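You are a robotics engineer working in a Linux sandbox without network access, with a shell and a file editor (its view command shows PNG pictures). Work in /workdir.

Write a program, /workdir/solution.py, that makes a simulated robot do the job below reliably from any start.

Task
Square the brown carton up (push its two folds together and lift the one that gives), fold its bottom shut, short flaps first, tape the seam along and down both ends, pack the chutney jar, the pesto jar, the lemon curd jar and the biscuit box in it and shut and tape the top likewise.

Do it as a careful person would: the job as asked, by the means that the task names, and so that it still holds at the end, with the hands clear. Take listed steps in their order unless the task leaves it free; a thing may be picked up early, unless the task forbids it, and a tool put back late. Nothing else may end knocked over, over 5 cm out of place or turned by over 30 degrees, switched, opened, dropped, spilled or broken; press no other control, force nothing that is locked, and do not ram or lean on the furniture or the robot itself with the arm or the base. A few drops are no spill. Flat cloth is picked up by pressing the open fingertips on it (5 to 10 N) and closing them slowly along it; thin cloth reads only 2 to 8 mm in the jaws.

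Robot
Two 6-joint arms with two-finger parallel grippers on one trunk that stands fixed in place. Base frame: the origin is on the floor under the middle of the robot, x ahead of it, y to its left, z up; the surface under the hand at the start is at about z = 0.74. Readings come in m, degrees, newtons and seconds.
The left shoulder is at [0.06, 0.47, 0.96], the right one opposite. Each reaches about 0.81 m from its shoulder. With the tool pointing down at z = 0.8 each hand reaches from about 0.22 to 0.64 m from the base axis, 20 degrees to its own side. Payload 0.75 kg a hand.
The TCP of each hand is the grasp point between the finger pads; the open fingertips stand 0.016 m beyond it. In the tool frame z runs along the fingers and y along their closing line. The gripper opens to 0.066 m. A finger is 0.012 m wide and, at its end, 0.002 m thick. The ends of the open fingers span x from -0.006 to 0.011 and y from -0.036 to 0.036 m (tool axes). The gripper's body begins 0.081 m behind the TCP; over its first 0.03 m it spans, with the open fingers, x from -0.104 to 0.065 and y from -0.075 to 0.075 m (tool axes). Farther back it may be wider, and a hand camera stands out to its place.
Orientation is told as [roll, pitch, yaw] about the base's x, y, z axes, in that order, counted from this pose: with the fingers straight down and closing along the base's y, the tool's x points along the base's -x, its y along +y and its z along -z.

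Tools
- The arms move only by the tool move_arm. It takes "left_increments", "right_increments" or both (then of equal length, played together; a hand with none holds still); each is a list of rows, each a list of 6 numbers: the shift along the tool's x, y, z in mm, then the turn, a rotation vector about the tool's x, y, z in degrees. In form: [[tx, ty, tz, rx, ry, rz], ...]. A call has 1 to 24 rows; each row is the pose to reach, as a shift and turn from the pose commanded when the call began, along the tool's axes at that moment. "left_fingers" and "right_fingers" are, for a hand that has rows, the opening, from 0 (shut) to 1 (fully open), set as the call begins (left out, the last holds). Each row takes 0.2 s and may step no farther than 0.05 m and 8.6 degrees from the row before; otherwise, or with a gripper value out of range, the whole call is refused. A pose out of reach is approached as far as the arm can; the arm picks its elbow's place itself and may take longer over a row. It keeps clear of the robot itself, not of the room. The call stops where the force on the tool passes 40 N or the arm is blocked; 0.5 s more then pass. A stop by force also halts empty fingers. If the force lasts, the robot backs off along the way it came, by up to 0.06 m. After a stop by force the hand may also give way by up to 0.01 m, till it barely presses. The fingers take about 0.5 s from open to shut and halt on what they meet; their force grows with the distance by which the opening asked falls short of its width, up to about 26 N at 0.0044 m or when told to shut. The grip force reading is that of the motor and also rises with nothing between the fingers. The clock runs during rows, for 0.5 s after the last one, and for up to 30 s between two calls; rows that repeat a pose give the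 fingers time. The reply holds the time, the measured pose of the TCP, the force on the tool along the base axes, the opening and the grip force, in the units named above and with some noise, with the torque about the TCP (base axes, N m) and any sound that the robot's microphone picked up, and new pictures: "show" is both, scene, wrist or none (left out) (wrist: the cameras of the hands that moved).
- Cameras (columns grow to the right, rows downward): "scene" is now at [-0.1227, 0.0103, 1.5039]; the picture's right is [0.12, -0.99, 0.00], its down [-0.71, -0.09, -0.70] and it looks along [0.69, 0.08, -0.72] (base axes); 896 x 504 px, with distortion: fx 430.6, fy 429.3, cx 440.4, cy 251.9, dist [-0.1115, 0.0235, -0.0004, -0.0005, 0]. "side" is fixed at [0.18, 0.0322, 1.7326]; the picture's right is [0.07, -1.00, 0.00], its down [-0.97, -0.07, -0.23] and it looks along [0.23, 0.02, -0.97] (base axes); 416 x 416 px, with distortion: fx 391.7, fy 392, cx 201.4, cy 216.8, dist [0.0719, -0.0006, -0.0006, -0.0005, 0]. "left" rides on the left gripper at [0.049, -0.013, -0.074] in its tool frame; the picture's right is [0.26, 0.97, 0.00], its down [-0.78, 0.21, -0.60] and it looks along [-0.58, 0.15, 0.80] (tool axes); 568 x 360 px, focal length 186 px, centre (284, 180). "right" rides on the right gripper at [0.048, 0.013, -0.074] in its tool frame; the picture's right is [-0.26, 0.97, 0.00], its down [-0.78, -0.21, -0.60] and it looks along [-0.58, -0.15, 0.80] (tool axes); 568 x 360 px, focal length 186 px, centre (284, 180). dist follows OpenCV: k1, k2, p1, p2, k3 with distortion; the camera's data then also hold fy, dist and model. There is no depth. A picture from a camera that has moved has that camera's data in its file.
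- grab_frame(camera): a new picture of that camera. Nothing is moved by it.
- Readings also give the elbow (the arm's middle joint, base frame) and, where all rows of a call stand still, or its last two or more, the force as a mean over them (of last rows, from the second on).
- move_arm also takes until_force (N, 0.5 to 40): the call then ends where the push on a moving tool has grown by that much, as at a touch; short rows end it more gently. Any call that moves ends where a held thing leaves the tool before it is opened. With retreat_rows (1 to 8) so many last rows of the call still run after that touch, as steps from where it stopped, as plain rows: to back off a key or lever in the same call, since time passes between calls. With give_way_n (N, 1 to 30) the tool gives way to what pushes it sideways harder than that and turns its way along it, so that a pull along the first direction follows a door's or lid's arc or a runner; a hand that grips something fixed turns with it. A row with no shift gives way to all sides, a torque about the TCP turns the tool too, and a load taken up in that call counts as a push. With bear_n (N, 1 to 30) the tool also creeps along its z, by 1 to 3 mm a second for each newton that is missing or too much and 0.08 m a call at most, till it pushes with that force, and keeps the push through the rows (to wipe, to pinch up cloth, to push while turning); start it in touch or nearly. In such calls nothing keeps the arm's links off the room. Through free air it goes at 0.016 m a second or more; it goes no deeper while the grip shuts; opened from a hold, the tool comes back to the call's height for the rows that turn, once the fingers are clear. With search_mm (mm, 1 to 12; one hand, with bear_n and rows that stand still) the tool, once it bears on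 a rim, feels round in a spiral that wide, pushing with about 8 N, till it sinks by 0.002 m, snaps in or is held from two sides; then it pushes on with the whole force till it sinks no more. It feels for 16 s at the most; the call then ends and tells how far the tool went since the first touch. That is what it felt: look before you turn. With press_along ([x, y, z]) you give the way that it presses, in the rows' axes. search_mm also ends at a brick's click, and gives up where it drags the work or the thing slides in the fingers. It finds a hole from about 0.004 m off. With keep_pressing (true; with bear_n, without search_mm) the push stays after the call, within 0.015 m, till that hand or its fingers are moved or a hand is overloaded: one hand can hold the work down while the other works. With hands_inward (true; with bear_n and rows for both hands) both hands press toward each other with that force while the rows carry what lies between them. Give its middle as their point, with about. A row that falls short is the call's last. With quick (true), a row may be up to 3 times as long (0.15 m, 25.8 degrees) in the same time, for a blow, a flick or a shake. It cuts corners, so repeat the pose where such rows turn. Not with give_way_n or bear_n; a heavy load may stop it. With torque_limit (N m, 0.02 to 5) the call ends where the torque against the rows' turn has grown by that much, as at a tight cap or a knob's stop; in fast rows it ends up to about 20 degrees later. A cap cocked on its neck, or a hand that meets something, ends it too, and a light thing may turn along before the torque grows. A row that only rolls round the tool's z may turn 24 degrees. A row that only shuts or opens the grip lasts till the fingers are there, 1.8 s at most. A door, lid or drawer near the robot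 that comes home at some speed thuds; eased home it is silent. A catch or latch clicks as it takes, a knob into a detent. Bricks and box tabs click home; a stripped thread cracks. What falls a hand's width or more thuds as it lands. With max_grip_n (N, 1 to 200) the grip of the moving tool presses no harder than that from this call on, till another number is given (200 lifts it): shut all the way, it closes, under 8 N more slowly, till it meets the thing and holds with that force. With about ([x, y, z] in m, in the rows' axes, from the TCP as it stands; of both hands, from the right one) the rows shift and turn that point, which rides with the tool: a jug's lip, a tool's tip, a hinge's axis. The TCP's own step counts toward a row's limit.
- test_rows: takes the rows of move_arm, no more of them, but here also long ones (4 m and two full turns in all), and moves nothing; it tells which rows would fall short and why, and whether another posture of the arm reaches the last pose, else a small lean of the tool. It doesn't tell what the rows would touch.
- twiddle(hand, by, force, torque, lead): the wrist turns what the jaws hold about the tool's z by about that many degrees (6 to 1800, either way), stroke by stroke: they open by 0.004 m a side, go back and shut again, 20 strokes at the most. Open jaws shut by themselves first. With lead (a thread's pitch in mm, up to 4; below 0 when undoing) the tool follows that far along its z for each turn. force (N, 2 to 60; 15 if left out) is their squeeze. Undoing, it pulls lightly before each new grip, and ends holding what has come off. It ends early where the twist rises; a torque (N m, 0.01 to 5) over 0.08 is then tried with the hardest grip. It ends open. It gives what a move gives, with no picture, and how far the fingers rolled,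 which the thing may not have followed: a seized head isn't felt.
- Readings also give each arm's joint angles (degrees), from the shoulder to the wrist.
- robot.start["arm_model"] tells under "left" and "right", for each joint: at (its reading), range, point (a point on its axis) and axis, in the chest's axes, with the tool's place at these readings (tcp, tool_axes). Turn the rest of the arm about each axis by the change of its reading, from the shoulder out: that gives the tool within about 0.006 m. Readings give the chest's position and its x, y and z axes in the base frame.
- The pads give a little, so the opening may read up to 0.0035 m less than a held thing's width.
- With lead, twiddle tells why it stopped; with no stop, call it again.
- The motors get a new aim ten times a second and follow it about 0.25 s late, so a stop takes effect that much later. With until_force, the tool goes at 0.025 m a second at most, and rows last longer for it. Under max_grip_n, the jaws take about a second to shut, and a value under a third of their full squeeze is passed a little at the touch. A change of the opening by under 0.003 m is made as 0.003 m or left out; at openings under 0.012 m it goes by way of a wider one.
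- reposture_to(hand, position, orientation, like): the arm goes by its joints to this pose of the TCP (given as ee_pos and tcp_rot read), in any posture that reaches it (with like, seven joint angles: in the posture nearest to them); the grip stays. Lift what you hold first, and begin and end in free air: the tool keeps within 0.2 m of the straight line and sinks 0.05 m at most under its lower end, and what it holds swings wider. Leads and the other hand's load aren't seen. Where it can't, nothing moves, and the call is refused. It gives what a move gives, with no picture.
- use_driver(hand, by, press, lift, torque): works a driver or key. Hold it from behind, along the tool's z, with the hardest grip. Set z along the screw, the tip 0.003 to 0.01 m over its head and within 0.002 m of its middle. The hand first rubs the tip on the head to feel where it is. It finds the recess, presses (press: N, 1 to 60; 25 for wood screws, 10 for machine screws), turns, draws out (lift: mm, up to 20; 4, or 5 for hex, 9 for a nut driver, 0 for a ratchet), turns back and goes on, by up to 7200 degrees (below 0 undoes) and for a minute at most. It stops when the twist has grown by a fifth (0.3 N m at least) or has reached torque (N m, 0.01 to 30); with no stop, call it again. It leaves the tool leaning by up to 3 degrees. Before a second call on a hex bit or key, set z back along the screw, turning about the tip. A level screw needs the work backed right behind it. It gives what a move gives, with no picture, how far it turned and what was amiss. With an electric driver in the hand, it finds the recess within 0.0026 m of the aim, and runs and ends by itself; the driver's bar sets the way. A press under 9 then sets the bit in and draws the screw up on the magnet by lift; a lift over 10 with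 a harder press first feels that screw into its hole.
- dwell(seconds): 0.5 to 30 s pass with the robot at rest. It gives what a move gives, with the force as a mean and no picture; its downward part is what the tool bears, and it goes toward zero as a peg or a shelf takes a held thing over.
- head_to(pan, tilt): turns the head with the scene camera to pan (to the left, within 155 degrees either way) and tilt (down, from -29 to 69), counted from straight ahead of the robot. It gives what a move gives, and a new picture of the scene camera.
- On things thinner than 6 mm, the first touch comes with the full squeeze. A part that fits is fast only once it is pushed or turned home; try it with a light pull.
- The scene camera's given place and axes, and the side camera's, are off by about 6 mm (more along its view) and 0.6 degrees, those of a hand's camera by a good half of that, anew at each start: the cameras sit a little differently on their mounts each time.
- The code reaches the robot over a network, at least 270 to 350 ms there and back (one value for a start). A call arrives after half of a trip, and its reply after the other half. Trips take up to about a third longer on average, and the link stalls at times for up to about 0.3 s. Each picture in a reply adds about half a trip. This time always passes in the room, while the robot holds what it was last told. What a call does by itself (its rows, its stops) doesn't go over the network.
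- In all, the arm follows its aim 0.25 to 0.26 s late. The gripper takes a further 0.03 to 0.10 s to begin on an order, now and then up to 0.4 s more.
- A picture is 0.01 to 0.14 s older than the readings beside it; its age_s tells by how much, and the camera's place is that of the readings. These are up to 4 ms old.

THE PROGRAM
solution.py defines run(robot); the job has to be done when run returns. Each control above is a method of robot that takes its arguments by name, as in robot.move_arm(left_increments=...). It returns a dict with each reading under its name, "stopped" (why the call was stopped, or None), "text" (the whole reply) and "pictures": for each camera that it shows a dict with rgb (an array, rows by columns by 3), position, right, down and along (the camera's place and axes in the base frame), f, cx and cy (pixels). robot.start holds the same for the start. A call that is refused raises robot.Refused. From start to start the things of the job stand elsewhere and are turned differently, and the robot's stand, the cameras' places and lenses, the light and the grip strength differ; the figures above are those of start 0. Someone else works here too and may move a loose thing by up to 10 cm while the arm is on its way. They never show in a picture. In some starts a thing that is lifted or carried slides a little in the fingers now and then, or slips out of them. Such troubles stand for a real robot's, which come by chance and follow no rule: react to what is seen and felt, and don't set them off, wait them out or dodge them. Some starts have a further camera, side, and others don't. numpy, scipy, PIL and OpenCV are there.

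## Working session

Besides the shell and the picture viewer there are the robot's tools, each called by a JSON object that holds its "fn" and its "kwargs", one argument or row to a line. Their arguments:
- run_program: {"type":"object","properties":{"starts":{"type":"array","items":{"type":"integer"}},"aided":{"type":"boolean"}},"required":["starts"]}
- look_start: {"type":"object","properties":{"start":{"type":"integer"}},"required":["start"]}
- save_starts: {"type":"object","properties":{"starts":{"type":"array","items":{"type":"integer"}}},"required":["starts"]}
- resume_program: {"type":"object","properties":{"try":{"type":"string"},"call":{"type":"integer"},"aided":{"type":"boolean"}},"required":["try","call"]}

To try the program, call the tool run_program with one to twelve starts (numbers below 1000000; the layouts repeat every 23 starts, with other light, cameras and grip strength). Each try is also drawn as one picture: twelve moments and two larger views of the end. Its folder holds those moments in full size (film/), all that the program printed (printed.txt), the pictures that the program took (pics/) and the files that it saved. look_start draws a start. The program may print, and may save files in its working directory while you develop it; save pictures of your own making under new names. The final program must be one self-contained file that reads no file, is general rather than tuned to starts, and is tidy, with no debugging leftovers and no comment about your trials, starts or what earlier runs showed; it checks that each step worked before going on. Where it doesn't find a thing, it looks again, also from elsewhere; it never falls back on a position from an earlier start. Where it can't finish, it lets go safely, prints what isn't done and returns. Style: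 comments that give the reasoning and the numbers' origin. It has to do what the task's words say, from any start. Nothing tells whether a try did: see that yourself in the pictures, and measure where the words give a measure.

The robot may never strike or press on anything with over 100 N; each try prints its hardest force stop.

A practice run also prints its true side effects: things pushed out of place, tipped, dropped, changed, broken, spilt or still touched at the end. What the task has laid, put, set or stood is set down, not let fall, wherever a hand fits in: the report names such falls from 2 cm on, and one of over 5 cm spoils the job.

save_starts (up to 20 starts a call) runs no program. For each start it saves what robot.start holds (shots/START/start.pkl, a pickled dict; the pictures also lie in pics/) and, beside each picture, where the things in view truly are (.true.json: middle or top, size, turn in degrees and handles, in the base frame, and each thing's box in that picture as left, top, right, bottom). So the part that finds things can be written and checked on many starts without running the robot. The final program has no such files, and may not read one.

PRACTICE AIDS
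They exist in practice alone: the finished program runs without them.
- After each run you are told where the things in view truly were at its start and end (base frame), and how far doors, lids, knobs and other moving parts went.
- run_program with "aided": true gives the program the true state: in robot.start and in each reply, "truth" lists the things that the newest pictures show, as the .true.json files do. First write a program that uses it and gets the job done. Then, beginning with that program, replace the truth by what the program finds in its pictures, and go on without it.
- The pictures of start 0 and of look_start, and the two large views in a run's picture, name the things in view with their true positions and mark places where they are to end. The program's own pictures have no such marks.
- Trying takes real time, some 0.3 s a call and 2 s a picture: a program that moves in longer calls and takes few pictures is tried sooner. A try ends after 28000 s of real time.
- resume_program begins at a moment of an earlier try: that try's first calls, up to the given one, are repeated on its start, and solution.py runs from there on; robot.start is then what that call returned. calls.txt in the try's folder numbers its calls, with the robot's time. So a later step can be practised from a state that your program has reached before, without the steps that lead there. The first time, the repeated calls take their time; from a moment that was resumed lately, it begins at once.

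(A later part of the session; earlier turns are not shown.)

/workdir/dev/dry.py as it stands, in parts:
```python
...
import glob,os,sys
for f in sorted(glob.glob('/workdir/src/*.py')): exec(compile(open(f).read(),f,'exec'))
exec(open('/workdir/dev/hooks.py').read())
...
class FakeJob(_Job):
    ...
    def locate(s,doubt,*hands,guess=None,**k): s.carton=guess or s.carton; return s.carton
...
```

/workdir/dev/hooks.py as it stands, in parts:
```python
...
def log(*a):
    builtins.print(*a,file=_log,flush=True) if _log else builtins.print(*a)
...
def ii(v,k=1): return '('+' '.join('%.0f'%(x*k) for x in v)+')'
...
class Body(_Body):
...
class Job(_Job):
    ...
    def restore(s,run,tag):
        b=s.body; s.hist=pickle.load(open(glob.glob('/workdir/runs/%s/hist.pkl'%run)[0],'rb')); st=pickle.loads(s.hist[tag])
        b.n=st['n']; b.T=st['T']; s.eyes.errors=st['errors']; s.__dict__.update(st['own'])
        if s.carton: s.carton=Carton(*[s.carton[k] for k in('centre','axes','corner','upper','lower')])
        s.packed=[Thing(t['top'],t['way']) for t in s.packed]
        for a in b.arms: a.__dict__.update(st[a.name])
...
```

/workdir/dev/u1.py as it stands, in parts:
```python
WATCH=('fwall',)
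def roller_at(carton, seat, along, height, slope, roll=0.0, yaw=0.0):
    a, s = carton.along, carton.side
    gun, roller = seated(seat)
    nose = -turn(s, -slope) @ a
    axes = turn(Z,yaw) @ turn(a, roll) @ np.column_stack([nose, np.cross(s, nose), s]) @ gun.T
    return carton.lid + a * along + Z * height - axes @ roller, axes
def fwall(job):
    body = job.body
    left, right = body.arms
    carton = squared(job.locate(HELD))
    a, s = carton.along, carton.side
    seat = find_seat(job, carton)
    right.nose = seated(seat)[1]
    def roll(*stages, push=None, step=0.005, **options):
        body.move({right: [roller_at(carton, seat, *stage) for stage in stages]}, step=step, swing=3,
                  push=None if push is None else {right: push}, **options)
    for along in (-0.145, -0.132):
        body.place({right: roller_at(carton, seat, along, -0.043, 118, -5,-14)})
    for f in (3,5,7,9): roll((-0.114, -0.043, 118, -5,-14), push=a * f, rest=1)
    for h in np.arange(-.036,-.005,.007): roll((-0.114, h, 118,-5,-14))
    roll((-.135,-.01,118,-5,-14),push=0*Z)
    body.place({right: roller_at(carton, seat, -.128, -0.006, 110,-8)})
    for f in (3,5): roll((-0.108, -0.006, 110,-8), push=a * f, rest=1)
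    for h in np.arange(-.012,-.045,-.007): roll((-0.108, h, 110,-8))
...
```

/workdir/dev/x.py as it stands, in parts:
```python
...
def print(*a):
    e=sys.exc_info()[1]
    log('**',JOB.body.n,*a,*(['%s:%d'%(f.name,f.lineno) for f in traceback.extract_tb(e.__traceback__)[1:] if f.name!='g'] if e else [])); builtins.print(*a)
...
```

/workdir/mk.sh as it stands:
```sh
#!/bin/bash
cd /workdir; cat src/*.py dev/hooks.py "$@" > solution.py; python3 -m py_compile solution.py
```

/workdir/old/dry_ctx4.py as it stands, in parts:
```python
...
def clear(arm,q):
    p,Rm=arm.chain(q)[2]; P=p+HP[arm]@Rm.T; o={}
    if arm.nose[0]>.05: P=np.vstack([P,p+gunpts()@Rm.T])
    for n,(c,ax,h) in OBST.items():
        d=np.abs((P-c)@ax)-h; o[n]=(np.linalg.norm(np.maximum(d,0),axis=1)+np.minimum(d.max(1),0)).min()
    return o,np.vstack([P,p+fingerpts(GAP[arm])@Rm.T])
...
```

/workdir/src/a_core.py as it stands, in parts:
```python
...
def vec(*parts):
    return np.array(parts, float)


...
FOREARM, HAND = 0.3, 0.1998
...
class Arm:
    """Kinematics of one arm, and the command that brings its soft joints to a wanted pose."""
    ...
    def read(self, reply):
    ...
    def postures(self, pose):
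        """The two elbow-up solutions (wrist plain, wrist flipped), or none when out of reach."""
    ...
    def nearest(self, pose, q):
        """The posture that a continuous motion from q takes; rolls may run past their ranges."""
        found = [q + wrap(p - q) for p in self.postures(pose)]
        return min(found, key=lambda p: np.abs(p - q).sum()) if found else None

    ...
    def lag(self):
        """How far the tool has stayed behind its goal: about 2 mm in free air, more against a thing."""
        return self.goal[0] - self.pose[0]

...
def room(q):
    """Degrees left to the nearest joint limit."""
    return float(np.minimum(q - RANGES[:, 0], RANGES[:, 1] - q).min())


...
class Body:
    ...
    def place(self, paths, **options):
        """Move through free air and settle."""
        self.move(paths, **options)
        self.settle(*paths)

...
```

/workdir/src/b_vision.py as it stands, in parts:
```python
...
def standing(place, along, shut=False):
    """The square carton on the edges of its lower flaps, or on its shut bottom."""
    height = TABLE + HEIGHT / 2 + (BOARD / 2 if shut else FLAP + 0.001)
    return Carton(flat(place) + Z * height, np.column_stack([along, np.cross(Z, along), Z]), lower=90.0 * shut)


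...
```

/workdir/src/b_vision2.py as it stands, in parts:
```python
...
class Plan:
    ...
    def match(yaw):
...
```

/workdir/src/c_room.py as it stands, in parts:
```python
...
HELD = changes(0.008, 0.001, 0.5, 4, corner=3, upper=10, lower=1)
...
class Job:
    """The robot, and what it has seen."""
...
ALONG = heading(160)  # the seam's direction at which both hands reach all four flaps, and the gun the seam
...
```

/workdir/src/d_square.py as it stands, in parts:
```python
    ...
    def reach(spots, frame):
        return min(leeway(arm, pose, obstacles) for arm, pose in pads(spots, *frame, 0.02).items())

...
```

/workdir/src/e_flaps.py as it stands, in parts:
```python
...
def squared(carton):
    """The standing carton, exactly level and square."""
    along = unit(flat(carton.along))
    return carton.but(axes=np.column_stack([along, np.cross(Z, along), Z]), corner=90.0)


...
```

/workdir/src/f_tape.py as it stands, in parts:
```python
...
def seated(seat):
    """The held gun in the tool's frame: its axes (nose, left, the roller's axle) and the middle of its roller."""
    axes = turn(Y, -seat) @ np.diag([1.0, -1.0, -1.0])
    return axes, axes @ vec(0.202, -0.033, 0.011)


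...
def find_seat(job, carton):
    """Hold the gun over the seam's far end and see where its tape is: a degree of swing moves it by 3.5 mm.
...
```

```bash
cd /workdir
cat > /tmp/a.py <<'EOF'
import glob
exec(''.join(open(f).read() for f in sorted(glob.glob('/workdir/src/*.py'))))
u=open('/workdir/dev/u1.py').read(); exec(u[u.index('def roller_at'):u.index('def fwall')])
R=Arm('right')
for M,shut in (((.355,-.07),0),((.385,-.04),0),((.40,-.04),0),((.34,-.055),1),((.365,-.03),1)):
    C=standing(vec(*M,0),ALONG,shut)
    print(M,shut)
    for sl in (125,135,140,145):
        o=[]
        for roll,yaw in ((0,-15),(0,-25),(-10,-15),(-15,-15),(-15,-20),(-20,-20),(-25,-15),(-25,-25)):
            d=[]
            for h in (-.043,0.005):
                p=roller_at(C,50,-.115,h,sl,roll,yaw); w=p[0]-p[1][:,2]*HAND-R.shoulder; d.append(np.linalg.norm(w))
            q=R.postures(p)
            o.append('%d,%d: %.0f %s'%(roll,yaw,max(d)*1000,'q5 %.0f room %.0f'%(q[0][4],room(q[0])) if q else '-'))
        print('  ',sl,' | '.join(o))
EOF
python3 /tmp/a.py
```

```text
(0.355, -0.07) 0
   125 0,-15: 590 q5 85 room 28 | 0,-25: 549 q5 72 room 41 | -10,-15: 549 q5 76 room 38 | -15,-15: 530 q5 73 room 41 | -15,-20: 506 q5 68 room 47 | -20,-20: 486 q5 67 room 49 | -25,-15: 494 q5 73 room 45 | -25,-25: 442 q5 62 room 55
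   135 0,-15: 602 q5 92 room 16 | 0,-25: 555 q5 76 room 35 | -10,-15: 569 q5 83 room 28 | -15,-15: 554 q5 81 room 31 | -15,-20: 528 q5 76 room 37 | -20,-20: 512 q5 76 room 39 | -25,-15: 527 q5 81 room 34 | -25,-25: 470 q5 72 room 45
   140 0,-15: 607 - | 0,-25: 557 q5 78 room 31 | -10,-15: 579 q5 86 room 23 | -15,-15: 566 q5 85 room 25 | -15,-20: 538 q5 79 room 32 | -20,-20: 526 q5 80 room 33 | -25,-15: 543 q5 85 room 28 | -25,-25: 485 q5 76 room 39
   145 0,-15: 612 - | 0,-25: 560 q5 80 room 28 | -10,-15: 588 q5 89 room 16 | -15,-15: 577 q5 88 room 19 | -15,-20: 549 q5 83 room 27 | -20,-20: 539 q5 83 room 28 | -25,-15: 559 q5 89 room 21 | -25,-25: 500 q5 80 room 34
(0.385, -0.04) 0
   125 0,-15: 624 - | 0,-25: 582 q5 75 room 31 | -10,-15: 582 q5 77 room 28 | -15,-15: 563 q5 74 room 33 | -15,-20: 539 q5 67 room 39 | -20,-20: 518 q5 65 room 42 | -25,-15: 526 q5 71 room 38 | -25,-25: 473 q5 60 room 49
   135 0,-15: 635 - | 0,-25: 588 q5 79 room 24 | -10,-15: 602 q5 86 room 14 | -15,-15: 587 q5 82 room 21 | -15,-20: 560 q5 75 room 29 | -20,-20: 544 q5 74 room 32 | -25,-15: 559 q5 80 room 26 | -25,-25: 501 q5 69 room 39
   140 0,-15: 641 - | 0,-25: 590 q5 80 room 21 | -10,-15: 612 - | -15,-15: 598 q5 86 room 13 | -15,-20: 571 q5 79 room 24 | -20,-20: 558 q5 78 room 26 | -25,-15: 575 q5 84 room 19 | -25,-25: 516 q5 74 room 33
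   145 0,-15: 646 - | 0,-25: 593 q5 82 room 17 | -10,-15: 621 - | -15,-15: 610 - | -15,-20: 582 q5 82 room 18 | -20,-20: 571 q5 82 room 20 | -25,-15: 591 q5 87 room 11 | -25,-25: 531 q5 78 room 28
(0.4, -0.04) 0
   125 0,-15: 637 - | 0,-25: 596 q5 79 room 25 | -10,-15: 596 q5 81 room 22 | -15,-15: 576 q5 75 room 29 | -15,-20: 552 q5 69 room 36 | -20,-20: 532 q5 66 room 39 | -25,-15: 540 q5 72 room 35 | -25,-25: 487 q5 60 room 46
   135 0,-15: 649 - | 0,-25: 601 q5 83 room 17 | -10,-15: 616 - | -15,-15: 601 q5 85 room 13 | -15,-20: 574 q5 77 room 25 | -20,-20: 559 q5 75 room 28 | -25,-15: 573 q5 81 room 22 | -25,-25: 516 q5 70 room 36
   140 0,-15: 655 - | 0,-25: 604 q5 85 room 11 | -10,-15: 626 - | -15,-15: 613 - | -15,-20: 585 q5 80 room 19 | -20,-20: 572 q5 79 room 22 | -25,-15: 590 q5 85 room 14 | -25,-25: 531 q5 74 room 30
   145 0,-15: 660 - | 0,-25: 607 - | -10,-15: 636 - | -15,-15: 625 - | -15,-20: 596 q5 84 room 11 | -20,-20: 586 q5 83 room 15 | -25,-15: 606 - | -25,-25: 546 q5 78 room 24
(0.34, -0.055) 1
   125 0,-15: 555 q5 73 room 32 | 0,-25: 512 q5 61 room 42 | -10,-15: 515 q5 67 room 38 | -15,-15: 496 q5 66 room 40 | -15,-20: 471 q5 61 room 45 | -20,-20: 452 q5 62 room 46 | -25,-15: 462 q5 68 room 42 | -25,-25: 408 q5 59 room 51
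   135 0,-15: 571 q5 79 room 22 | 0,-25: 522 q5 67 room 34 | -10,-15: 540 q5 76 room 28 | -15,-15: 526 q5 75 room 29 | -15,-20: 498 q5 70 room 35 | -20,-20: 485 q5 71 room 35 | -25,-15: 501 q5 78 room 30 | -25,-25: 443 q5 69 room 40
   140 0,-15: 579 q5 83 room 17 | 0,-25: 528 q5 70 room 30 | -10,-15: 552 q5 80 room 22 | -15,-15: 541 q5 79 room 24 | -15,-20: 513 q5 75 room 29 | -20,-20: 501 q5 76 room 30 | -25,-15: 521 q5 82 room 24 | -25,-25: 461 q5 74 room 34
   145 0,-15: 587 q5 86 room 12 | 0,-25: 533 q5 73 room 26 | -10,-15: 565 q5 83 room 17 | -15,-15: 555 q5 83 room 18 | -15,-20: 527 q5 79 room 24 | -20,-20: 519 q5 80 room 24 | -25,-15: 542 q5 86 room 18 | -25,-25: 482 q5 78 room 28
(0.365, -0.03) 1
   125 0,-15: 584 q5 76 room 22 | 0,-25: 541 q5 62 room 35 | -10,-15: 544 q5 68 room 32 | -15,-15: 525 q5 66 room 34 | -15,-20: 500 q5 60 room 39 | -20,-20: 481 q5 60 room 41 | -25,-15: 491 q5 67 room 37 | -25,-25: 436 q5 57 room 46
   135 0,-15: 601 q5 84 room 10 | 0,-25: 551 q5 68 room 28 | -10,-15: 569 q5 76 room 21 | -15,-15: 554 q5 75 room 23 | -15,-20: 527 q5 69 room 29 | -20,-20: 513 q5 70 room 30 | -25,-15: 529 q5 76 room 25 | -25,-25: 470 q5 67 room 35
   140 0,-15: 609 - | 0,-25: 556 q5 71 room 24 | -10,-15: 581 q5 80 room 14 | -15,-15: 569 q5 79 room 17 | -15,-20: 541 q5 74 room 24 | -20,-20: 529 q5 74 room 24 | -25,-15: 549 q5 80 room 19 | -25,-25: 488 q5 72 room 30
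   145 0,-15: 616 - | 0,-25: 562 q5 74 room 20 | -10,-15: 594 q5 84 room 7 | -15,-15: 584 q5 83 room 10 | -15,-20: 555 q5 78 room 18 | -20,-20: 546 q5 78 room 18 | -25,-15: 570 q5 84 room 11 | -25,-25: 509 q5 76 room 24
```

```bash
cd /workdir && python3 - <<'EOF'
s=open('dev/u1.py').read()
i=s.index('    for along in'); j=s.index('def run')
s=s[:i]+'''    W=140,-18,-18
    for along in (-0.145, -0.132):
        body.place({right: roller_at(carton, seat, along, -0.043, *W)})
    for f in (3,5,7): roll((-0.112, -0.043, *W), push=a * f, rest=1)
    for h in np.arange(-.036,-.005,.007): roll((-0.112, h, *W))
    roll((-0.116,0.0,*W),push=a*4)
    roll((-0.118,0.012,*W),push=a*0)
    roll((-0.112,0.024,*W))
    roll((-0.1,0.026,120,-8,-8))
    roll((-0.092,0.022,98,0,0))
    roll((-0.09, 0.008, 95), push=-Z * 4)
    for al in (-.07,-.05,-.03): roll((al, 0.008, 95))
'''+s[j:]
open('dev/u1.py','w').write(s)
EOF
./mk.sh dev/x.py dev/u1.py
```

```text
(no output)
```

{"fn": "resume_program", "kwargs": {
  "try": "103_start5",
  "call": 288,
  "aided": true
}}

```text
start 5: the program ran to its end; ended at 538 s after 48 calls; force stops 0; side effects: carton back bottom is still touched; carton front bottom is still touched; tape gun is still touched; picture: runs/108_start5/film.png
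truly, at the start (base frame, m): brown carton middle [0.365, -0.046, 0.742], turned -101.0 degrees; chutney jar middle [0.648, 0.282, 0.778], turned 98.0 degrees; brown carton inside top [0.322, -0.037, 0.818], turned -101.0 degrees; pesto jar middle [0.571, 0.26, 0.778], turned 107.0 degrees; lemon curd jar middle [0.494, 0.237, 0.778], turned 116.0 degrees; biscuit box middle [0.418, 0.215, 0.774], turned 106.0 degrees; brown carton left bottom flap middle [0.287, -0.004, 0.748], turned to 0.0 degrees (shut 90.0, open 0.0); brown carton front bottom flap middle [0.278, -0.028, 0.742], turned to 0.0 degrees (shut 90.0, open 0.0); brown carton left wall middle [0.37, -0.021, 0.748], turned to 2.0 degrees (shut 90.0, open 0.0); brown carton back bottom flap middle [0.249, -0.175, 0.751], turned to 0.0 degrees (shut 90.0, open 0.0); brown carton back wall middle [0.336, -0.193, 0.751], turned to 178.0 degrees (shut 90.0, open 0.0); brown carton left top flap middle [0.454, -0.038, 0.748], turned to 0.0 degrees (shut 90.0, open 0.0); brown carton front top flap middle [0.452, -0.063, 0.742], turned to 0.0 degrees (shut 90.0, open 0.0); pantry tray middle [0.525, 0.246, 0.746], turned 106.0 degrees; brown carton back top flap middle [0.423, -0.21, 0.751], turned to 0.0 degrees (shut 90.0, open 0.0)
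truly, at the end (base frame, m): brown carton middle [0.386, -0.02, 0.866], turned 157.0 degrees; chutney jar middle [0.648, 0.282, 0.778], turned 98.0 degrees; brown carton inside top [0.357, -0.091, 0.911], turned 157.0 degrees; pesto jar middle [0.571, 0.26, 0.778], turned 107.0 degrees; lemon curd jar middle [0.494, 0.237, 0.778], turned 116.0 degrees; biscuit box middle [0.418, 0.215, 0.774], turned 106.0 degrees; brown carton right bottom flap middle [0.294, -0.066, 0.913], turned to 90.0 degrees (shut 90.0, open 0.0); brown carton right wall middle [0.26, -0.05, 0.866], turned to 87.4 degrees (shut 90.0, open 0.0); brown carton back bottom flap middle [0.336, -0.124, 0.917], turned to 90.3 degrees (shut 90.0, open 0.0); red tape gun middle [0.444, -0.129, 1.067], turned -175.0 degrees; brown carton front bottom flap middle [0.372, -0.055, 0.917], turned to 90.3 degrees (shut 90.0, open 0.0); brown carton back wall middle [0.321, -0.159, 0.866], turned to 92.6 degrees (shut 90.0, open 0.0); brown carton left bottom flap middle [0.413, -0.112, 0.913], turned to 90.0 degrees (shut 90.0, open 0.0); brown carton right top flap middle [0.261, -0.051, 0.782], turned to 1.3 degrees (shut 90.0, open 0.0); brown carton left wall middle [0.448, -0.129, 0.866], turned to 87.4 degrees (shut 90.0, open 0.0); brown carton front top flap middle [0.386, -0.021, 0.778], turned to 1.9 degrees (shut 90.0, open 0.0)
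truly, parts that move: brown carton left bottom flap turns from 90 (shut) to 0 (open) degrees: 0 at the start, 0 to 90 on the way, 90 at the end; brown carton front bottom flap turns from 90 (shut) to 0 (open) degrees: 0 at the start, 0 to 90.3 on the way, 90.3 at the end; brown carton left wall turns from 90 (shut) to 0 (open) degrees: 2 at the start, 2 to 87.4 on the way, 87.4 at the end; brown carton back bottom flap turns from 90 (shut) to 0 (open) degrees: 0 at the start, 0 to 90.3 on the way, 90.3 at the end; brown carton back wall turns from 90 (shut) to 0 (open) degrees: 178 at the start, 92.6 to 178 on the way, 92.6 at the end; brown carton left top flap turns from 90 (shut) to 0 (open) degrees: 0 at the start, 0 to 0 on the way, 0 at the end; brown carton front top flap turns from 90 (shut) to 0 (open) degrees: 0 at the start, 0 to 1.9 on the way, 1.9 at the end; brown carton back top flap turns from 90 (shut) to 0 (open) degrees: 0 at the start, 0 to 1.2 on the way, 1.2 at the end
```

```bash
cd /workdir && SED='s/T \(.*u\(90 90 90 90\)//; s/ r\([-0-9 ]*\) lag\([-0-9 ]*\)//' W=260 ./TR 108_start5 294 360; ./L 108 'heard|seat'
```

```text
294 fwall:2317 F(-2 -0 -2) g21.8  | roller(-153 3 -48) read(-147 2 -51) goal(-145 -2 -43) phi 138 137 138 tool(-6 3 -1) seat 49.5 -10.4
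296 fwall:2317 F(4 -0 -9) g21.8  | roller(-150 1 -46) read(-144 1 -48) goal(-145 -2 -43) phi 139 138 138 tool(-6 3 -2) seat 49.6 -10.3
298 fwall:2317 F(15 -0 -8) g21.8  | roller(-136 2 -47) read(-130 -0 -48) goal(-132 -2 -43) phi 138 138 138 tool(-6 3 -0) seat 49.3 -10.5
300 fwall:2317 F(14 0 -8) g21.8  | roller(-138 -2 -40) read(-131 -3 -43) goal(-132 -2 -43) phi 139 138 138 tool(-7 2 -2) seat 49.6 -10.1
302 fwall:2318 F(15 -1 -9) g21.8  | roller(-119 -2 -42) read(-111 -2 -44) goal(-112 -2 -43) phi 138 137 138 tool(-7 3 -2) seat 49.9 -10.4
304 fwall:2318 F(16 -1 -7) g21.8  | roller(-119 -1 -43) read(-111 -2 -44) goal(-112 -2 -43) phi 137 137 138 tool(-6 4 -2) seat 49.6 -10.7
306 fwall:2318 F(16 -1 -8) g22.1  | roller(-118 1 -48) read(-109 -1 -45) goal(-112 -2 -43) phi 136 137 138 tool(-6 9 0) seat 49.0 -12.3
308 fwall:2319 F(6 -2 -10) g22.6  | roller(-119 -3 -47) read(-105 -3 -39) goal(-112 -2 -36) phi 133 137 138 tool(-5 16 -1) seat 49.3 -14.2
310 fwall:2319 F(7 -1 -10) g22.7  | roller(-119 -1 -43) read(-104 -2 -33) goal(-112 -2 -29) phi 133 137 138 tool(-4 18 -0) seat 49.2 -15.0
312 fwall:2319 F(7 -1 -9) g22.8  | roller(-118 -2 -37) read(-103 -2 -26) goal(-112 -2 -22) phi 133 137 138 tool(-4 18 -1) seat 49.3 -15.0
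314 fwall:2319 F(6 -1 -10) g22.8  | roller(-118 -2 -28) read(-103 -2 -19) goal(-112 -2 -15) phi 133 137 138 tool(-4 17 -2) seat 49.6 -14.9
316 fwall:2319 F(7 -1 -9) g22.8  | roller(-118 -3 -22) read(-103 -3 -11) goal(-112 -2 -8) phi 133 138 138 tool(-4 19 -0) seat 49.2 -15.1
318 fwall:2320 F(-5 -0 -6) g22.8  | roller(-118 -3 -8) read(-103 -3 2) goal(-116 -2 0) phi 134 138 138 tool(-4 18 -1) seat 49.5 -14.9
320 fwall:2321 F(4 0 -9) g22.6  | roller(-129 5 -1) read(-117 -1 9) goal(-118 -2 12) phi 134 137 138 tool(-5 15 5) seat 47.4 -14.0
322 fwall:2322 F(13 0 -5) g22.6  | roller(-121 7 10) read(-109 -1 20) goal(-112 -2 24) phi 134 137 138 tool(-5 15 7) seat 46.7 -13.8
324 fwall:2323 F(3 1 -7) g21.9  | roller(-107 8 24) read(-99 1 24) goal(-100 -1 26) phi 119 119 119 tool(-5 7 6) seat 47.5 -11.7
326 fwall:2324 F(2 1 -7) g21.8  | roller(-95 4 23) read(-90 -2 20) goal(-92 -1 22) phi 99 98 98 tool(-4 4 6) seat 47.6 -10.7
328 fwall:2325 F(10 5 6) g21.8  | roller(-92 8 15) read(-91 -0 9) goal(-90 -1 8) phi 97 95 95 tool(-5 1 8) seat 47.0 -9.6
330 fwall:2326 F(10 4 6) g21.8  | roller(-75 10 14) read(-73 1 9) goal(-70 -1 8) phi 96 95 95 tool(-5 2 9) seat 46.9 -10.1
332 fwall:2326 F(9 5 6) g21.8  | roller(-52 8 15) read(-50 0 9) goal(-50 -1 8) phi 97 95 95 tool(-6 1 8) seat 47.1 -9.6
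334 fwall:2326 F(9 4 5) g21.8  | roller(-33 9 14) read(-31 -0 9) goal(-30 -1 8) phi 96 95 95 tool(-6 2 9) seat 46.6 -9.9
---- 108_start5
#293 seat 49.9 dz -3 i 94 93 94 tool(-5 4 -3) seat 49.9 -10.6
  [328] heard: rip
  [330] heard: rip
  [332] heard: rip
  [334] heard: rip
11:54
```

```bash
cd /workdir && python3 - <<'EOF'
s=open('dev/u1.py').read()
i=s.index('    W=140'); j=s.index('def run')
s=s[:i]+'''    W=122,-14,-4
    for along in (-0.145, -0.132):
        body.place({right: roller_at(carton, seat, along, -0.043, *W)})
    for h,fs in ((-.043,(4,6,8,10)),(-.026,(4,6,8,10)),(-.006,(4,6,8,10))):
        for f in fs:
            roll((-0.128, h, *W), push=a * 0,step=.01)
            body.heard.clear()
            roll((-0.112, h, *W), push=a * f,step=.03)
            if body.heard: break
    roll((-0.125,-0.006,*W),push=a*0)
    roll((-0.118,0.02,*W))
    roll((-0.092,0.022,98,0,0))
    roll((-0.09, 0.008, 95), push=-Z * 4)
    for al in (-.07,-.05): roll((al, 0.008, 95))
'''+s[j:]
open('dev/u1.py','w').write(s)
EOF
./mk.sh dev/x.py dev/u1.py
```

```text
(no output)
```

{"fn": "resume_program", "kwargs": {
  "try": "103_start5",
  "call": 288,
  "aided": true
}}

```text
start 5: the program ran to its end; ended at 536 s after 50 calls; force stops 0; side effects: carton back bottom is still touched; carton front bottom is still touched; tape gun is still touched; picture: runs/109_start5/film.png
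truly, at the start (base frame, m): brown carton middle [0.365, -0.046, 0.742], turned -101.0 degrees; chutney jar middle [0.648, 0.282, 0.778], turned 98.0 degrees; brown carton inside top [0.322, -0.037, 0.818], turned -101.0 degrees; pesto jar middle [0.571, 0.26, 0.778], turned 107.0 degrees; lemon curd jar middle [0.494, 0.237, 0.778], turned 116.0 degrees; biscuit box middle [0.418, 0.215, 0.774], turned 106.0 degrees; brown carton left bottom flap middle [0.287, -0.004, 0.748], turned to 0.0 degrees (shut 90.0, open 0.0); brown carton front bottom flap middle [0.278, -0.028, 0.742], turned to 0.0 degrees (shut 90.0, open 0.0); brown carton left wall middle [0.37, -0.021, 0.748], turned to 2.0 degrees (shut 90.0, open 0.0); brown carton back bottom flap middle [0.249, -0.175, 0.751], turned to 0.0 degrees (shut 90.0, open 0.0); brown carton back wall middle [0.336, -0.193, 0.751], turned to 178.0 degrees (shut 90.0, open 0.0); brown carton left top flap middle [0.454, -0.038, 0.748], turned to 0.0 degrees (shut 90.0, open 0.0); brown carton front top flap middle [0.452, -0.063, 0.742], turned to 0.0 degrees (shut 90.0, open 0.0); pantry tray middle [0.525, 0.246, 0.746], turned 106.0 degrees; brown carton back top flap middle [0.423, -0.21, 0.751], turned to 0.0 degrees (shut 90.0, open 0.0)
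truly, at the end (base frame, m): brown carton middle [0.386, -0.02, 0.866], turned 157.0 degrees; chutney jar middle [0.648, 0.282, 0.778], turned 98.0 degrees; brown carton inside top [0.357, -0.09, 0.911], turned 157.0 degrees; pesto jar middle [0.571, 0.26, 0.778], turned 107.0 degrees; lemon curd jar middle [0.494, 0.237, 0.778], turned 116.0 degrees; biscuit box middle [0.418, 0.215, 0.774], turned 106.0 degrees; brown carton right bottom flap middle [0.294, -0.066, 0.913], turned to 90.0 degrees (shut 90.0, open 0.0); brown carton right wall middle [0.26, -0.05, 0.866], turned to 87.4 degrees (shut 90.0, open 0.0); brown carton back bottom flap middle [0.336, -0.124, 0.917], turned to 90.3 degrees (shut 90.0, open 0.0); red tape gun middle [0.463, -0.135, 1.066], turned 163.0 degrees; brown carton front bottom flap middle [0.372, -0.055, 0.917], turned to 90.3 degrees (shut 90.0, open 0.0); brown carton back wall middle [0.321, -0.159, 0.866], turned to 92.6 degrees (shut 90.0, open 0.0); brown carton left bottom flap middle [0.413, -0.112, 0.913], turned to 90.0 degrees (shut 90.0, open 0.0); brown carton right top flap middle [0.261, -0.05, 0.782], turned to 1.3 degrees (shut 90.0, open 0.0); brown carton left wall middle [0.448, -0.128, 0.866], turned to 87.4 degrees (shut 90.0, open 0.0); brown carton front top flap middle [0.386, -0.021, 0.778], turned to 2.0 degrees (shut 90.0, open 0.0)
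truly, parts that move: brown carton left bottom flap turns from 90 (shut) to 0 (open) degrees: 0 at the start, 0 to 90 on the way, 90 at the end; brown carton front bottom flap turns from 90 (shut) to 0 (open) degrees: 0 at the start, 0 to 90.3 on the way, 90.3 at the end; brown carton left wall turns from 90 (shut) to 0 (open) degrees: 2 at the start, 2 to 87.4 on the way, 87.4 at the end; brown carton back bottom flap turns from 90 (shut) to 0 (open) degrees: 0 at the start, 0 to 90.3 on the way, 90.3 at the end; brown carton back wall turns from 90 (shut) to 0 (open) degrees: 178 at the start, 92.6 to 178 on the way, 92.6 at the end; brown carton left top flap turns from 90 (shut) to 0 (open) degrees: 0 at the start, 0 to 0 on the way, 0 at the end; brown carton front top flap turns from 90 (shut) to 0 (open) degrees: 0 at the start, 0 to 2 on the way, 2 at the end; brown carton back top flap turns from 90 (shut) to 0 (open) degrees: 0 at the start, 0 to 1.3 on the way, 1.2 at the end
```

```bash
cd /workdir && SED='s/T \(.*u\(90 90 90 90\)//; s/ r\([-0-9 ]*\) lag\([-0-9 ]*\)//' W=260 ./TR 109_start5 294 380; ./L 109 'heard|seat'
```

```text
294 fwall:2317 F(-0 -0 -2) g21.8  | roller(-151 5 -45) read(-147 3 -48) goal(-145 -2 -43) phi 123 122 122 tool(-5 2 1) seat 49.3 -10.0
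296 fwall:2317 F(-14 -2 -6) g21.8  | roller(-150 -1 -39) read(-146 -1 -42) goal(-145 -2 -43) phi 123 122 122 tool(-5 2 -1) seat 49.5 -10.0
298 fwall:2317 F(16 2 -4) g21.8  | roller(-135 0 -44) read(-130 -1 -47) goal(-132 -2 -43) phi 123 122 122 tool(-5 2 0) seat 49.5 -10.3
300 fwall:2317 F(6 1 -8) g21.8  | roller(-136 -1 -42) read(-130 -2 -45) goal(-132 -2 -43) phi 123 122 122 tool(-6 3 0) seat 49.3 -10.4
302 fwall:2320 F(16 2 -6) g21.8  | roller(-134 -3 -41) read(-128 -2 -44) goal(-128 -2 -43) phi 123 122 122 tool(-5 3 -2) seat 50.0 -10.5
304 fwall:2322 F(17 1 -5) g22.0  | roller(-116 -2 -43) read(-107 -2 -43) goal(-112 -2 -43) phi 122 122 122 tool(-5 7 0) seat 49.5 -11.6
306 fwall:2320 F(-12 -1 -6) g21.9  | roller(-137 0 -25) read(-127 -0 -25) goal(-128 -2 -26) phi 121 122 122 tool(-5 8 0) seat 49.3 -11.8
308 fwall:2322 F(17 2 -4) g22.1  | roller(-115 -1 -31) read(-104 -1 -29) goal(-112 -2 -26) phi 120 122 122 tool(-4 10 0) seat 49.2 -12.5
310 fwall:2320 F(-12 -2 -6) g21.9  | roller(-135 2 -26) read(-127 1 -27) goal(-128 -2 -26) phi 121 122 122 tool(-5 6 -0) seat 49.2 -11.1
312 fwall:2322 F(18 1 -4) g22.4  | roller(-115 -2 -35) read(-102 -1 -31) goal(-112 -2 -26) phi 120 123 122 tool(-3 13 -0) seat 49.6 -13.5
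314 fwall:2320 F(-12 -2 -6) g21.9  | roller(-140 2 -10) read(-131 -0 -8) goal(-128 -2 -6) phi 120 122 122 tool(-4 9 2) seat 48.8 -11.9
316 fwall:2322 F(16 2 -4) g22.0  | roller(-115 -1 -14) read(-106 -4 -13) goal(-112 -2 -6) phi 121 123 122 tool(-4 9 2) seat 48.7 -11.9
318 fwall:2320 F(-13 -2 -6) g21.9  | roller(-142 3 -12) read(-133 1 -11) goal(-128 -2 -6) phi 121 122 122 tool(-4 9 2) seat 49.1 -11.9
320 fwall:2322 F(18 1 -2) g22.2  | roller(-115 -1 -17) read(-104 -4 -13) goal(-112 -2 -6) phi 121 123 122 tool(-3 11 3) seat 48.7 -12.7
322 fwall:2320 F(-13 -2 -6) g21.9  | roller(-140 3 -10) read(-132 1 -10) goal(-128 -2 -6) phi 121 122 122 tool(-4 7 2) seat 48.8 -11.4
324 fwall:2322 F(19 -0 -3) g22.8  | roller(-115 -3 -19) read(-99 -3 -9) goal(-112 -2 -6) phi 119 123 122 tool(-1 19 2) seat 48.9 -15.0
326 fwall:2324 F(-12 -2 -6) g22.1  | roller(-138 0 -13) read(-128 -0 -10) goal(-125 -2 -6) phi 120 122 122 tool(-3 11 0) seat 49.4 -12.6
328 fwall:2325 F(5 1 -7) g22.0  | roller(-129 3 11) read(-119 1 15) goal(-118 -2 20) phi 120 122 122 tool(-3 10 2) seat 48.9 -12.7
330 fwall:2326 F(4 1 -7) g21.8  | roller(-97 1 20) read(-90 -2 18) goal(-92 -1 22) phi 98 99 98 tool(-2 6 3) seat 48.7 -11.1
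332 fwall:2327 F(8 3 8) g21.8  | roller(-91 2 14) read(-90 0 11) goal(-90 -1 8) phi 97 95 95 tool(-3 1 2) seat 49.0 -9.7
334 fwall:2328 F(10 4 7) g21.8  | roller(-74 1 13) read(-73 -0 11) goal(-70 -1 8) phi 96 95 95 tool(-2 1 2) seat 49.0 -9.8
336 fwall:2328 F(8 4 6) g21.8  | roller(-54 1 13) read(-52 -1 11) goal(-50 -1 8) phi 96 95 95 tool(-2 2 1) seat 49.2 -9.9
---- 109_start5
#293 seat 49.9 dz -3 i 94 93 94 tool(-5 4 -3) seat 49.9 -10.6
  [304] heard: rip
  [312] heard: rip
  [324] heard: rip
  [332] heard: rip
  [334] heard: rip
  [336] heard: rip
11:58
```

```bash
cd /workdir
./TR 103_start24 420 429; ./TR 103_start5 400 409; ./L 103_start29 '^#|STOP' | sed -n '/^#2[0-9][0-9]/p' | cut -c1-150; grep -A0 "STOPPED 428" runs/103_start24/log.txt;  grep -n "^ *42[6-8]" runs/103_start24/calls.txt | cut -c1-250
```

```text
422 find_seat:1693 r(520 -244 958) lag(0 0 5) F(-15 -2 -12) g21.6
423 find_seat:1694 r(551 -184 954) lag(2 -2 4) F(-15 -3 -11) g21.6
424 find_seat:1694 r(560 -186 957) lag(-4 2 2) F(6 2 -0) g21.6
426 lay_tape:1722 r(484 -200 866) lag(0 1 4) F(-14 -4 -9) g21.6
427 lay_tape:1722 r(487 -200 870) lag(-1 1 -1) F(-14 -4 -10) g21.6
428 lay_tape:1722 r(466 -195 844) lag(-5 -2 29) F(6 1 -1) g21.6
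429 let_go:2075 r(420 -338 951) lag(2 2 -7) F(16 1 2) g21.6

401 find_seat:1693 r(537 -190 960) lag(-1 -0 4) F(-14 -3 -10) g21.8
402 find_seat:1694 r(574 -126 958) lag(-0 -3 4) F(-13 -5 -10) g21.8
403 find_seat:1694 r(578 -130 958) lag(-1 3 5) F(18 5 2) g21.8
405 lay_tape:1722 r(497 -150 872) lag(2 0 -0) F(-13 -5 -7) g21.8
406 lay_tape:1722 r(499 -150 870) lag(0 0 1) F(-14 -6 -9) g21.8
407 lay_tape:1722 r(479 -147 848) lag(-4 0 27) F(36 14 -2) g21.8
408 lay_tape:1722 r(479 -147 847) lag(-4 0 28) F(-4 -2 -4) g21.8
409 let_go:2075 r(424 -289 950) lag(2 3 -5) F(13 2 0) g21.8
#202 fold_short_flaps:1485 sh(93) T (401 -56 866) yaw 156 tilt 0 c87 u(104 91 -4 -7) | d(-1 -1 -2) r(-0 0 0) c0 u(-4 -2 -0 0)
#204 fold_short_flaps:1493 sh(93) T (400 -58 866) yaw 155 tilt 0 c87 u(56 47 -4 -7) | d(-2 -2 -2) r(0 0 -0) c-0 u(-4 3 1 -1)
#211 fold_short_flaps:1485 sh(94) T (400 -60 866) yaw 154 tilt 0 c88 u(107 89 -4 -7) | d(-0 -1 -2) r(-0 0 -0) c0 u(-7 0 -0 0)
#216 fold_left_flap:1524 sh(94) T (400 -61 866) yaw 154 tilt 0 c88 u(96 97 -4 -7) | d(-0 -1 -3) r(0 0 0) c-0 u(-6 -8 0 -0)
#228 fold_left_flap:1537 sh(96) T (400 -64 866) yaw 154 tilt 0 c87 u(97 98 -4 46) | d(0 -2 -3) r(0 0 0) c-0 u(-7 -9 1 4)
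#235 fold_right_flap:1547 sh(98) T (399 -66 866) yaw 154 tilt 0 c87 u(90 90 -4 90) | d(0 -2 -3) r(0 0 -0) c0 u(0 -5 0 1)
#248 hold_seam:1568 sh(97) T (401 -63 866) yaw 154 tilt 0 c87 u(90 90 90 90) | d(-1 -2 -3) r(-0 1 0) c-0 u(0 -8 0 1)
#258 hold_seam:1585 sh(98) T (400 -65 866) yaw 154 tilt 0 c87 u(90 90 90 90) | d(0 -2 -3) r(0 1 0) c-0 u(0 -6 -0 1)
#270 gun i 52 51 50 tool(3 -3 -2) seat 50.3 -10.4 gap 21.8
#272 lay_tape:1712 sh(98) T (399 -66 866) yaw 154 tilt 0 c87 u(90 90 90 90) | d(2 -2 -3) r(0 1 0) c-0 u(0 -6 -1 1)
#277 seat 51.6 dz -9 i 92 91 90 tool(6 7 -13) seat 51.1 -10.8
STOPPED 428 stopped in row 1 (right hand): the force on the tool passed its limit at 40 N (the readings are from after the lay_tape:1722
426:426 746.5 s move_arm
427:427 747.6 s move_arm
428:428 749.0 s move_arm
```

```bash
cd /workdir && cat > dev/u2.py <<'EOF'
WATCH=()
_c=Body.call
def call(s,name,**k):
    r=_c(s,name,**k); a=s.right
    if name=='move_arm' and 'right_increments' in k:
        q=a.nearest(a.sent,a.told_joints)
        log('J',s.n,len(k['right_increments']),'goal',ii(a.goal_joints-a.offsets,10),'cmd-goal',ii(q-a.goal_joints+a.offsets,100),'read-cmd',ii(a.told_joints-q,100),'trim',ii(a.trim,100),'lean',ii(a.lean,10),'F',ii(a.force),'lag',ii(a.lag,1000))
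    return r
Body.call=call
def run(robot):
    global JOB; JOB=job=Job(robot); job.restore('103_start5',"lay_tape'")
    body = job.body
    left, right = body.arms
    carton = squared(job.locate(HELD))
    seat = find_seat(job, carton)
    right.nose = seated(seat)[1]
    try:
        for along in (-0.145, -0.128,-.145,-.128):
            body.place({right: roller_at(carton, seat, along, -0.043, 105)})
    except Failed: pass
    job.body.call('head_to',pan=150,tilt=-25)
EOF
./mk.sh dev/x.py dev/u2.py
```

```text
(no output)
```

{"fn": "resume_program", "kwargs": {
  "try": "103_start5",
  "call": 399,
  "aided": true
}}

```text
start 5: the program ran to its end; ended at 724 s after 13 calls; force stops 1, the hardest at 40 N; side effects: carton back bottom is still touched; carton front bottom is still touched; tape gun is still touched; picture: runs/110_start5/film.png
truly, at the start (base frame, m): brown carton middle [0.365, -0.046, 0.742], turned -101.0 degrees; chutney jar middle [0.648, 0.282, 0.778], turned 98.0 degrees; brown carton inside top [0.322, -0.037, 0.818], turned -101.0 degrees; pesto jar middle [0.571, 0.26, 0.778], turned 107.0 degrees; lemon curd jar middle [0.494, 0.237, 0.778], turned 116.0 degrees; biscuit box middle [0.418, 0.215, 0.774], turned 106.0 degrees; brown carton left bottom flap middle [0.287, -0.004, 0.748], turned to 0.0 degrees (shut 90.0, open 0.0); brown carton front bottom flap middle [0.278, -0.028, 0.742], turned to 0.0 degrees (shut 90.0, open 0.0); brown carton left wall middle [0.37, -0.021, 0.748], turned to 2.0 degrees (shut 90.0, open 0.0); brown carton back bottom flap middle [0.249, -0.175, 0.751], turned to 0.0 degrees (shut 90.0, open 0.0); brown carton back wall middle [0.336, -0.193, 0.751], turned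 to 178.0 degrees (shut 90.0, open 0.0); brown carton left top flap middle [0.454, -0.038, 0.748], turned to 0.0 degrees (shut 90.0, open 0.0); brown carton front top flap middle [0.452, -0.063, 0.742], turned to 0.0 degrees (shut 90.0, open 0.0); pantry tray middle [0.525, 0.246, 0.746], turned 106.0 degrees; brown carton back top flap middle [0.423, -0.21, 0.751], turned to 0.0 degrees (shut 90.0, open 0.0)
truly, at the end (base frame, m): brown carton middle [0.384, -0.026, 0.866], turned 159.0 degrees; chutney jar middle [0.648, 0.282, 0.778], turned 98.0 degrees; brown carton inside top [0.356, -0.097, 0.911], turned 159.0 degrees; pesto jar middle [0.571, 0.26, 0.778], turned 107.0 degrees; lemon curd jar middle [0.494, 0.237, 0.778], turned 116.0 degrees; biscuit box middle [0.418, 0.215, 0.774], turned 106.0 degrees; brown carton right bottom flap middle [0.293, -0.074, 0.913], turned to 90.0 degrees (shut 90.0, open 0.0); brown carton right wall middle [0.258, -0.059, 0.866], turned to 87.4 degrees (shut 90.0, open 0.0); brown carton back bottom flap middle [0.336, -0.131, 0.917], turned to 90.3 degrees (shut 90.0, open 0.0); red tape gun middle [0.563, -0.173, 0.963], turned 171.0 degrees; brown carton front bottom flap middle [0.37, -0.061, 0.917], turned to 90.3 degrees (shut 90.0, open 0.0); brown carton back wall middle [0.322, -0.166, 0.866], turned to 92.6 degrees (shut 90.0, open 0.0); brown carton left bottom flap middle [0.413, -0.118, 0.913], turned to 90.0 degrees (shut 90.0, open 0.0); brown carton right top flap middle [0.259, -0.059, 0.782], turned to 1.3 degrees (shut 90.0, open 0.0); brown carton left wall middle [0.448, -0.133, 0.866], turned to 87.4 degrees (shut 90.0, open 0.0); brown carton front top flap middle [0.385, -0.025, 0.778], turned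 to -1.4 degrees (shut 90.0, open 0.0)
truly, parts that move: brown carton left bottom flap turns from 90 (shut) to 0 (open) degrees: 0 at the start, 0 to 90 on the way, 90 at the end; brown carton front bottom flap turns from 90 (shut) to 0 (open) degrees: 0 at the start, 0 to 90.3 on the way, 90.3 at the end; brown carton left wall turns from 90 (shut) to 0 (open) degrees: 2 at the start, 2 to 87.4 on the way, 87.4 at the end; brown carton back bottom flap turns from 90 (shut) to 0 (open) degrees: 0 at the start, 0 to 90.3 on the way, 90.3 at the end; brown carton back wall turns from 90 (shut) to 0 (open) degrees: 178 at the start, 92.6 to 178 on the way, 92.6 at the end; brown carton left top flap turns from 90 (shut) to 0 (open) degrees: 0 at the start, -1.2 to 0 on the way, -1.1 at the end; brown carton front top flap turns from 90 (shut) to 0 (open) degrees: 0 at the start, -2.2 to 3.3 on the way, -1.4 at the end; brown carton back top flap turns from 90 (shut) to 0 (open) degrees: 0 at the start, 0 to 4.4 on the way, 3.4 at the end
```

```bash
cd /workdir && W=250 ./L 110
```

```text
---- 110_start5
#400 run:2311 sh(98) T (353 -95 866) yaw 159 tilt 0 c87 u(90 90 90 90) | d(10 -1 -3) r(0 0 -0) c-0 u(0 -10 -4 -0)
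J 401 21 goal (120 344 335 419 872 -483) cmd-goal (15 -53 -119 47 15 33) read-cmd (-1 112 73 -95 16 -10) trim (-0 -0 -0 0 0 -1) lean (10 10 -10 10 10 10) F (-14 -3 -11) lag (-1 -0 4)
J 402 2 goal (159 364 337 437 770 -520) cmd-goal (15 -58 -101 49 -31 -13) read-cmd (22 155 -34 -96 106 103) trim (-0 -0 -0 0 0 -1) lean (10 10 -6 10 -10 -10) F (-13 -4 -9) lag (-0 -3 4)
J 403 1 goal (159 364 337 437 770 -520) cmd-goal (-35 -323 87 85 -93 -89) read-cmd (12 301 28 -92 68 39) trim (-26 -79 101 37 -61 -76) lean (-6 -10 10 10 -10 -10) F (19 7 3) lag (-1 3 5)
#404 seat 51.3 dz -8 i 93 93 92 tool(-4 7 -8) seat 50.4 -10.6
J 405 4 goal (192 433 332 354 872 -415) cmd-goal (2 -97 -66 23 -11 -0) read-cmd (8 -32 238 -25 -78 -39) trim (-13 -40 51 18 -31 -38) lean (10 10 -10 -10 10 10) F (-5 -2 -4) lag (2 -0 -3)
J 406 1 goal (192 433 332 354 872 -415) cmd-goal (-9 -7 -190 24 52 26) read-cmd (18 -12 282 -35 -82 -46) trim (-19 50 -73 19 33 -12) lean (7 10 -10 -10 10 10) F (-14 -5 -9) lag (1 -0 3)
J 407 1 goal (204 380 428 353 831 -432) cmd-goal (-2 -199 -77 22 5 -17) read-cmd (13 288 10 -66 77 19) trim (-17 44 -65 17 30 -11) lean (10 -10 10 -10 -10 -10) F (19 6 -0) lag (-0 0 7)
J 408 1 goal (204 380 428 353 831 -432) cmd-goal (-11 -275 -20 99 -61 -24) read-cmd (13 304 44 -93 63 7) trim (-22 -32 -9 54 -37 -18) lean (7 -10 10 10 -10 -10) F (17 7 -1) lag (0 -1 3)
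J 409 1 goal (192 433 332 354 872 -415) cmd-goal (-34 -86 -125 93 -13 22) read-cmd (-6 47 197 -54 -36 -72) trim (-19 -28 -8 48 -33 -16) lean (-10 10 -10 10 10 10) F (-15 -5 -10) lag (-1 2 -2)
J 410 1 goal (192 433 332 354 872 -415) cmd-goal (21 -45 -191 25 34 58) read-cmd (-1 106 73 -46 7 22) trim (9 12 -74 18 14 20) lean (8 10 -10 -9 10 10) F (-15 -5 -9) lag (-1 -2 -0)
STOPPED 411 stopped in row 1 (right hand): the force on the tool passed its limit at 40 N (the readings are from after the run:2316
J 411 1 goal (204 380 428 353 831 -432) cmd-goal (23 -233 -78 21 -11 12) read-cmd (-1 651 -19 -76 64 11) trim (8 11 -66 16 13 18) lean (10 -10 10 -10 -10 -10) F (-1 0 -4) lag (-5 -3 38)
12:04
```

```bash
cd /workdir
python3 - <<'EOF'
import re,glob
for d in ('103_start10','103_start24','103_start5','103_start3','103_start27','103_start31'):
    log=open('/workdir/runs/%s/log.txt'%d).read()
    heard={int(a):b for a,b in re.findall(r'\[(\d+)\] heard: (.*)',log)}
    o='';last=0
    for l in open('/workdir/runs/%s/trace.txt'%d):
        m=re.match(r'(\d+) lay_tape:(\d+) r\((\S+) (\S+) (\S+)\) lag(\(.*?\))',l)
        if m and int(m[2])>=1740:
            if int(m[1])>last+8: o+='\n'+d[4:]+': '
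            last=int(m[1]); h=heard.get(last,'').replace('rip','R').replace(', ','').replace('snap','S')
            o+='%s:z%s%s '%(m[2][2:],m[5],'['+h+']' if h else '')
    print(o,end='')
EOF
```

```text
start10: 40:z927[RR] 40:z921[R] 40:z919[R] 41:z912[R] 42:z905 47:z901[R] 47:z899 47:z895 47:z889 47:z884[R] 47:z879 47:z874 50:z863[S] 50:z870 51:z967 52:z1018 
start24: 40:z928[RR] 40:z923[RR] 40:z922[R] 41:z913[R] 42:z905 47:z902[R] 47:z899 47:z893 47:z888 47:z883[R] 47:z878 47:z874 50:z861[S] 50:z867 51:z967 52:z1018 
start24: 40:z928[RR] 40:z924[RR] 40:z922[R] 41:z915[R] 42:z906 47:z903 47:z899 47:z895 47:z892 47:z886 47:z881 47:z877 47:z871 50:z859[S] 50:z864 51:z968 52:z1018 
start5: 40:z925[RRR] 40:z923[R] 40:z922[RR] 41:z918 42:z908 47:z905[R] 47:z900[R] 47:z896 47:z892 47:z888 47:z882 47:z877[R] 50:z865[S] 50:z871 51:z973 52:z1021 
start5: 40:z924[RRR] 40:z922[R] 40:z921[RR] 41:z916 42:z907 47:z905[R] 47:z901 47:z897[R] 47:z893 47:z887 47:z882 47:z877 50:z863[RS] 50:z868 51:z970 52:z1020 
start3: 40:z925[RRR] 40:z923[R] 40:z923[RR] 41:z915 42:z907 47:z904[R] 47:z901[R] 47:z896 47:z892 47:z886 47:z881[R] 47:z875 50:z863[S] 50:z867 51:z968 52:z1020 
start3: 40:z925[RR] 40:z922[RR] 40:z921[RR] 41:z913 42:z905 47:z902[R] 47:z898[R] 47:z894 47:z889 47:z884 47:z879[R] 47:z874 50:z861[S] 50:z867 51:z968 52:z1018 
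start3: 40:z854[RR] 40:z850[RR] 40:z849[R] 41:z840[R] 42:z832 47:z829[R] 47:z826 47:z821 47:z821 47:z820 47:z819 47:z817 50:z790[RSRS] 50:z796 51:z894 52:z945 
start3: 40:z851[RR] 40:z849[RR] 40:z848[R] 41:z840[R] 42:z831 47:z828[R] 47:z824 47:z822 47:z821 47:z820 47:z819 47:z818 50:z792[RSRS] 50:z798 51:z894 52:z947 
start27: 40:z929[RRR] 40:z926[R] 40:z923[R] 41:z914[R] 42:z906 47:z903[R] 47:z901[R] 47:z896 47:z891 47:z886 47:z881[R] 47:z876 50:z864[S] 50:z869 51:z968 52:z1019 
start27: 40:z856[RR] 40:z852[R] 40:z851[RR] 41:z840[R] 42:z832 47:z829[R] 47:z827 47:z820 50:z808[RS] 50:z813 51:z895 52:z947 
start31: 40:z931[RR] 40:z923[R] 40:z921[RR] 41:z915[R] 42:z907 47:z905[R] 47:z900 47:z897 47:z891 47:z886[R] 47:z881 47:z876 50:z866 50:z873 51:z969[S] 52:z1021 
```

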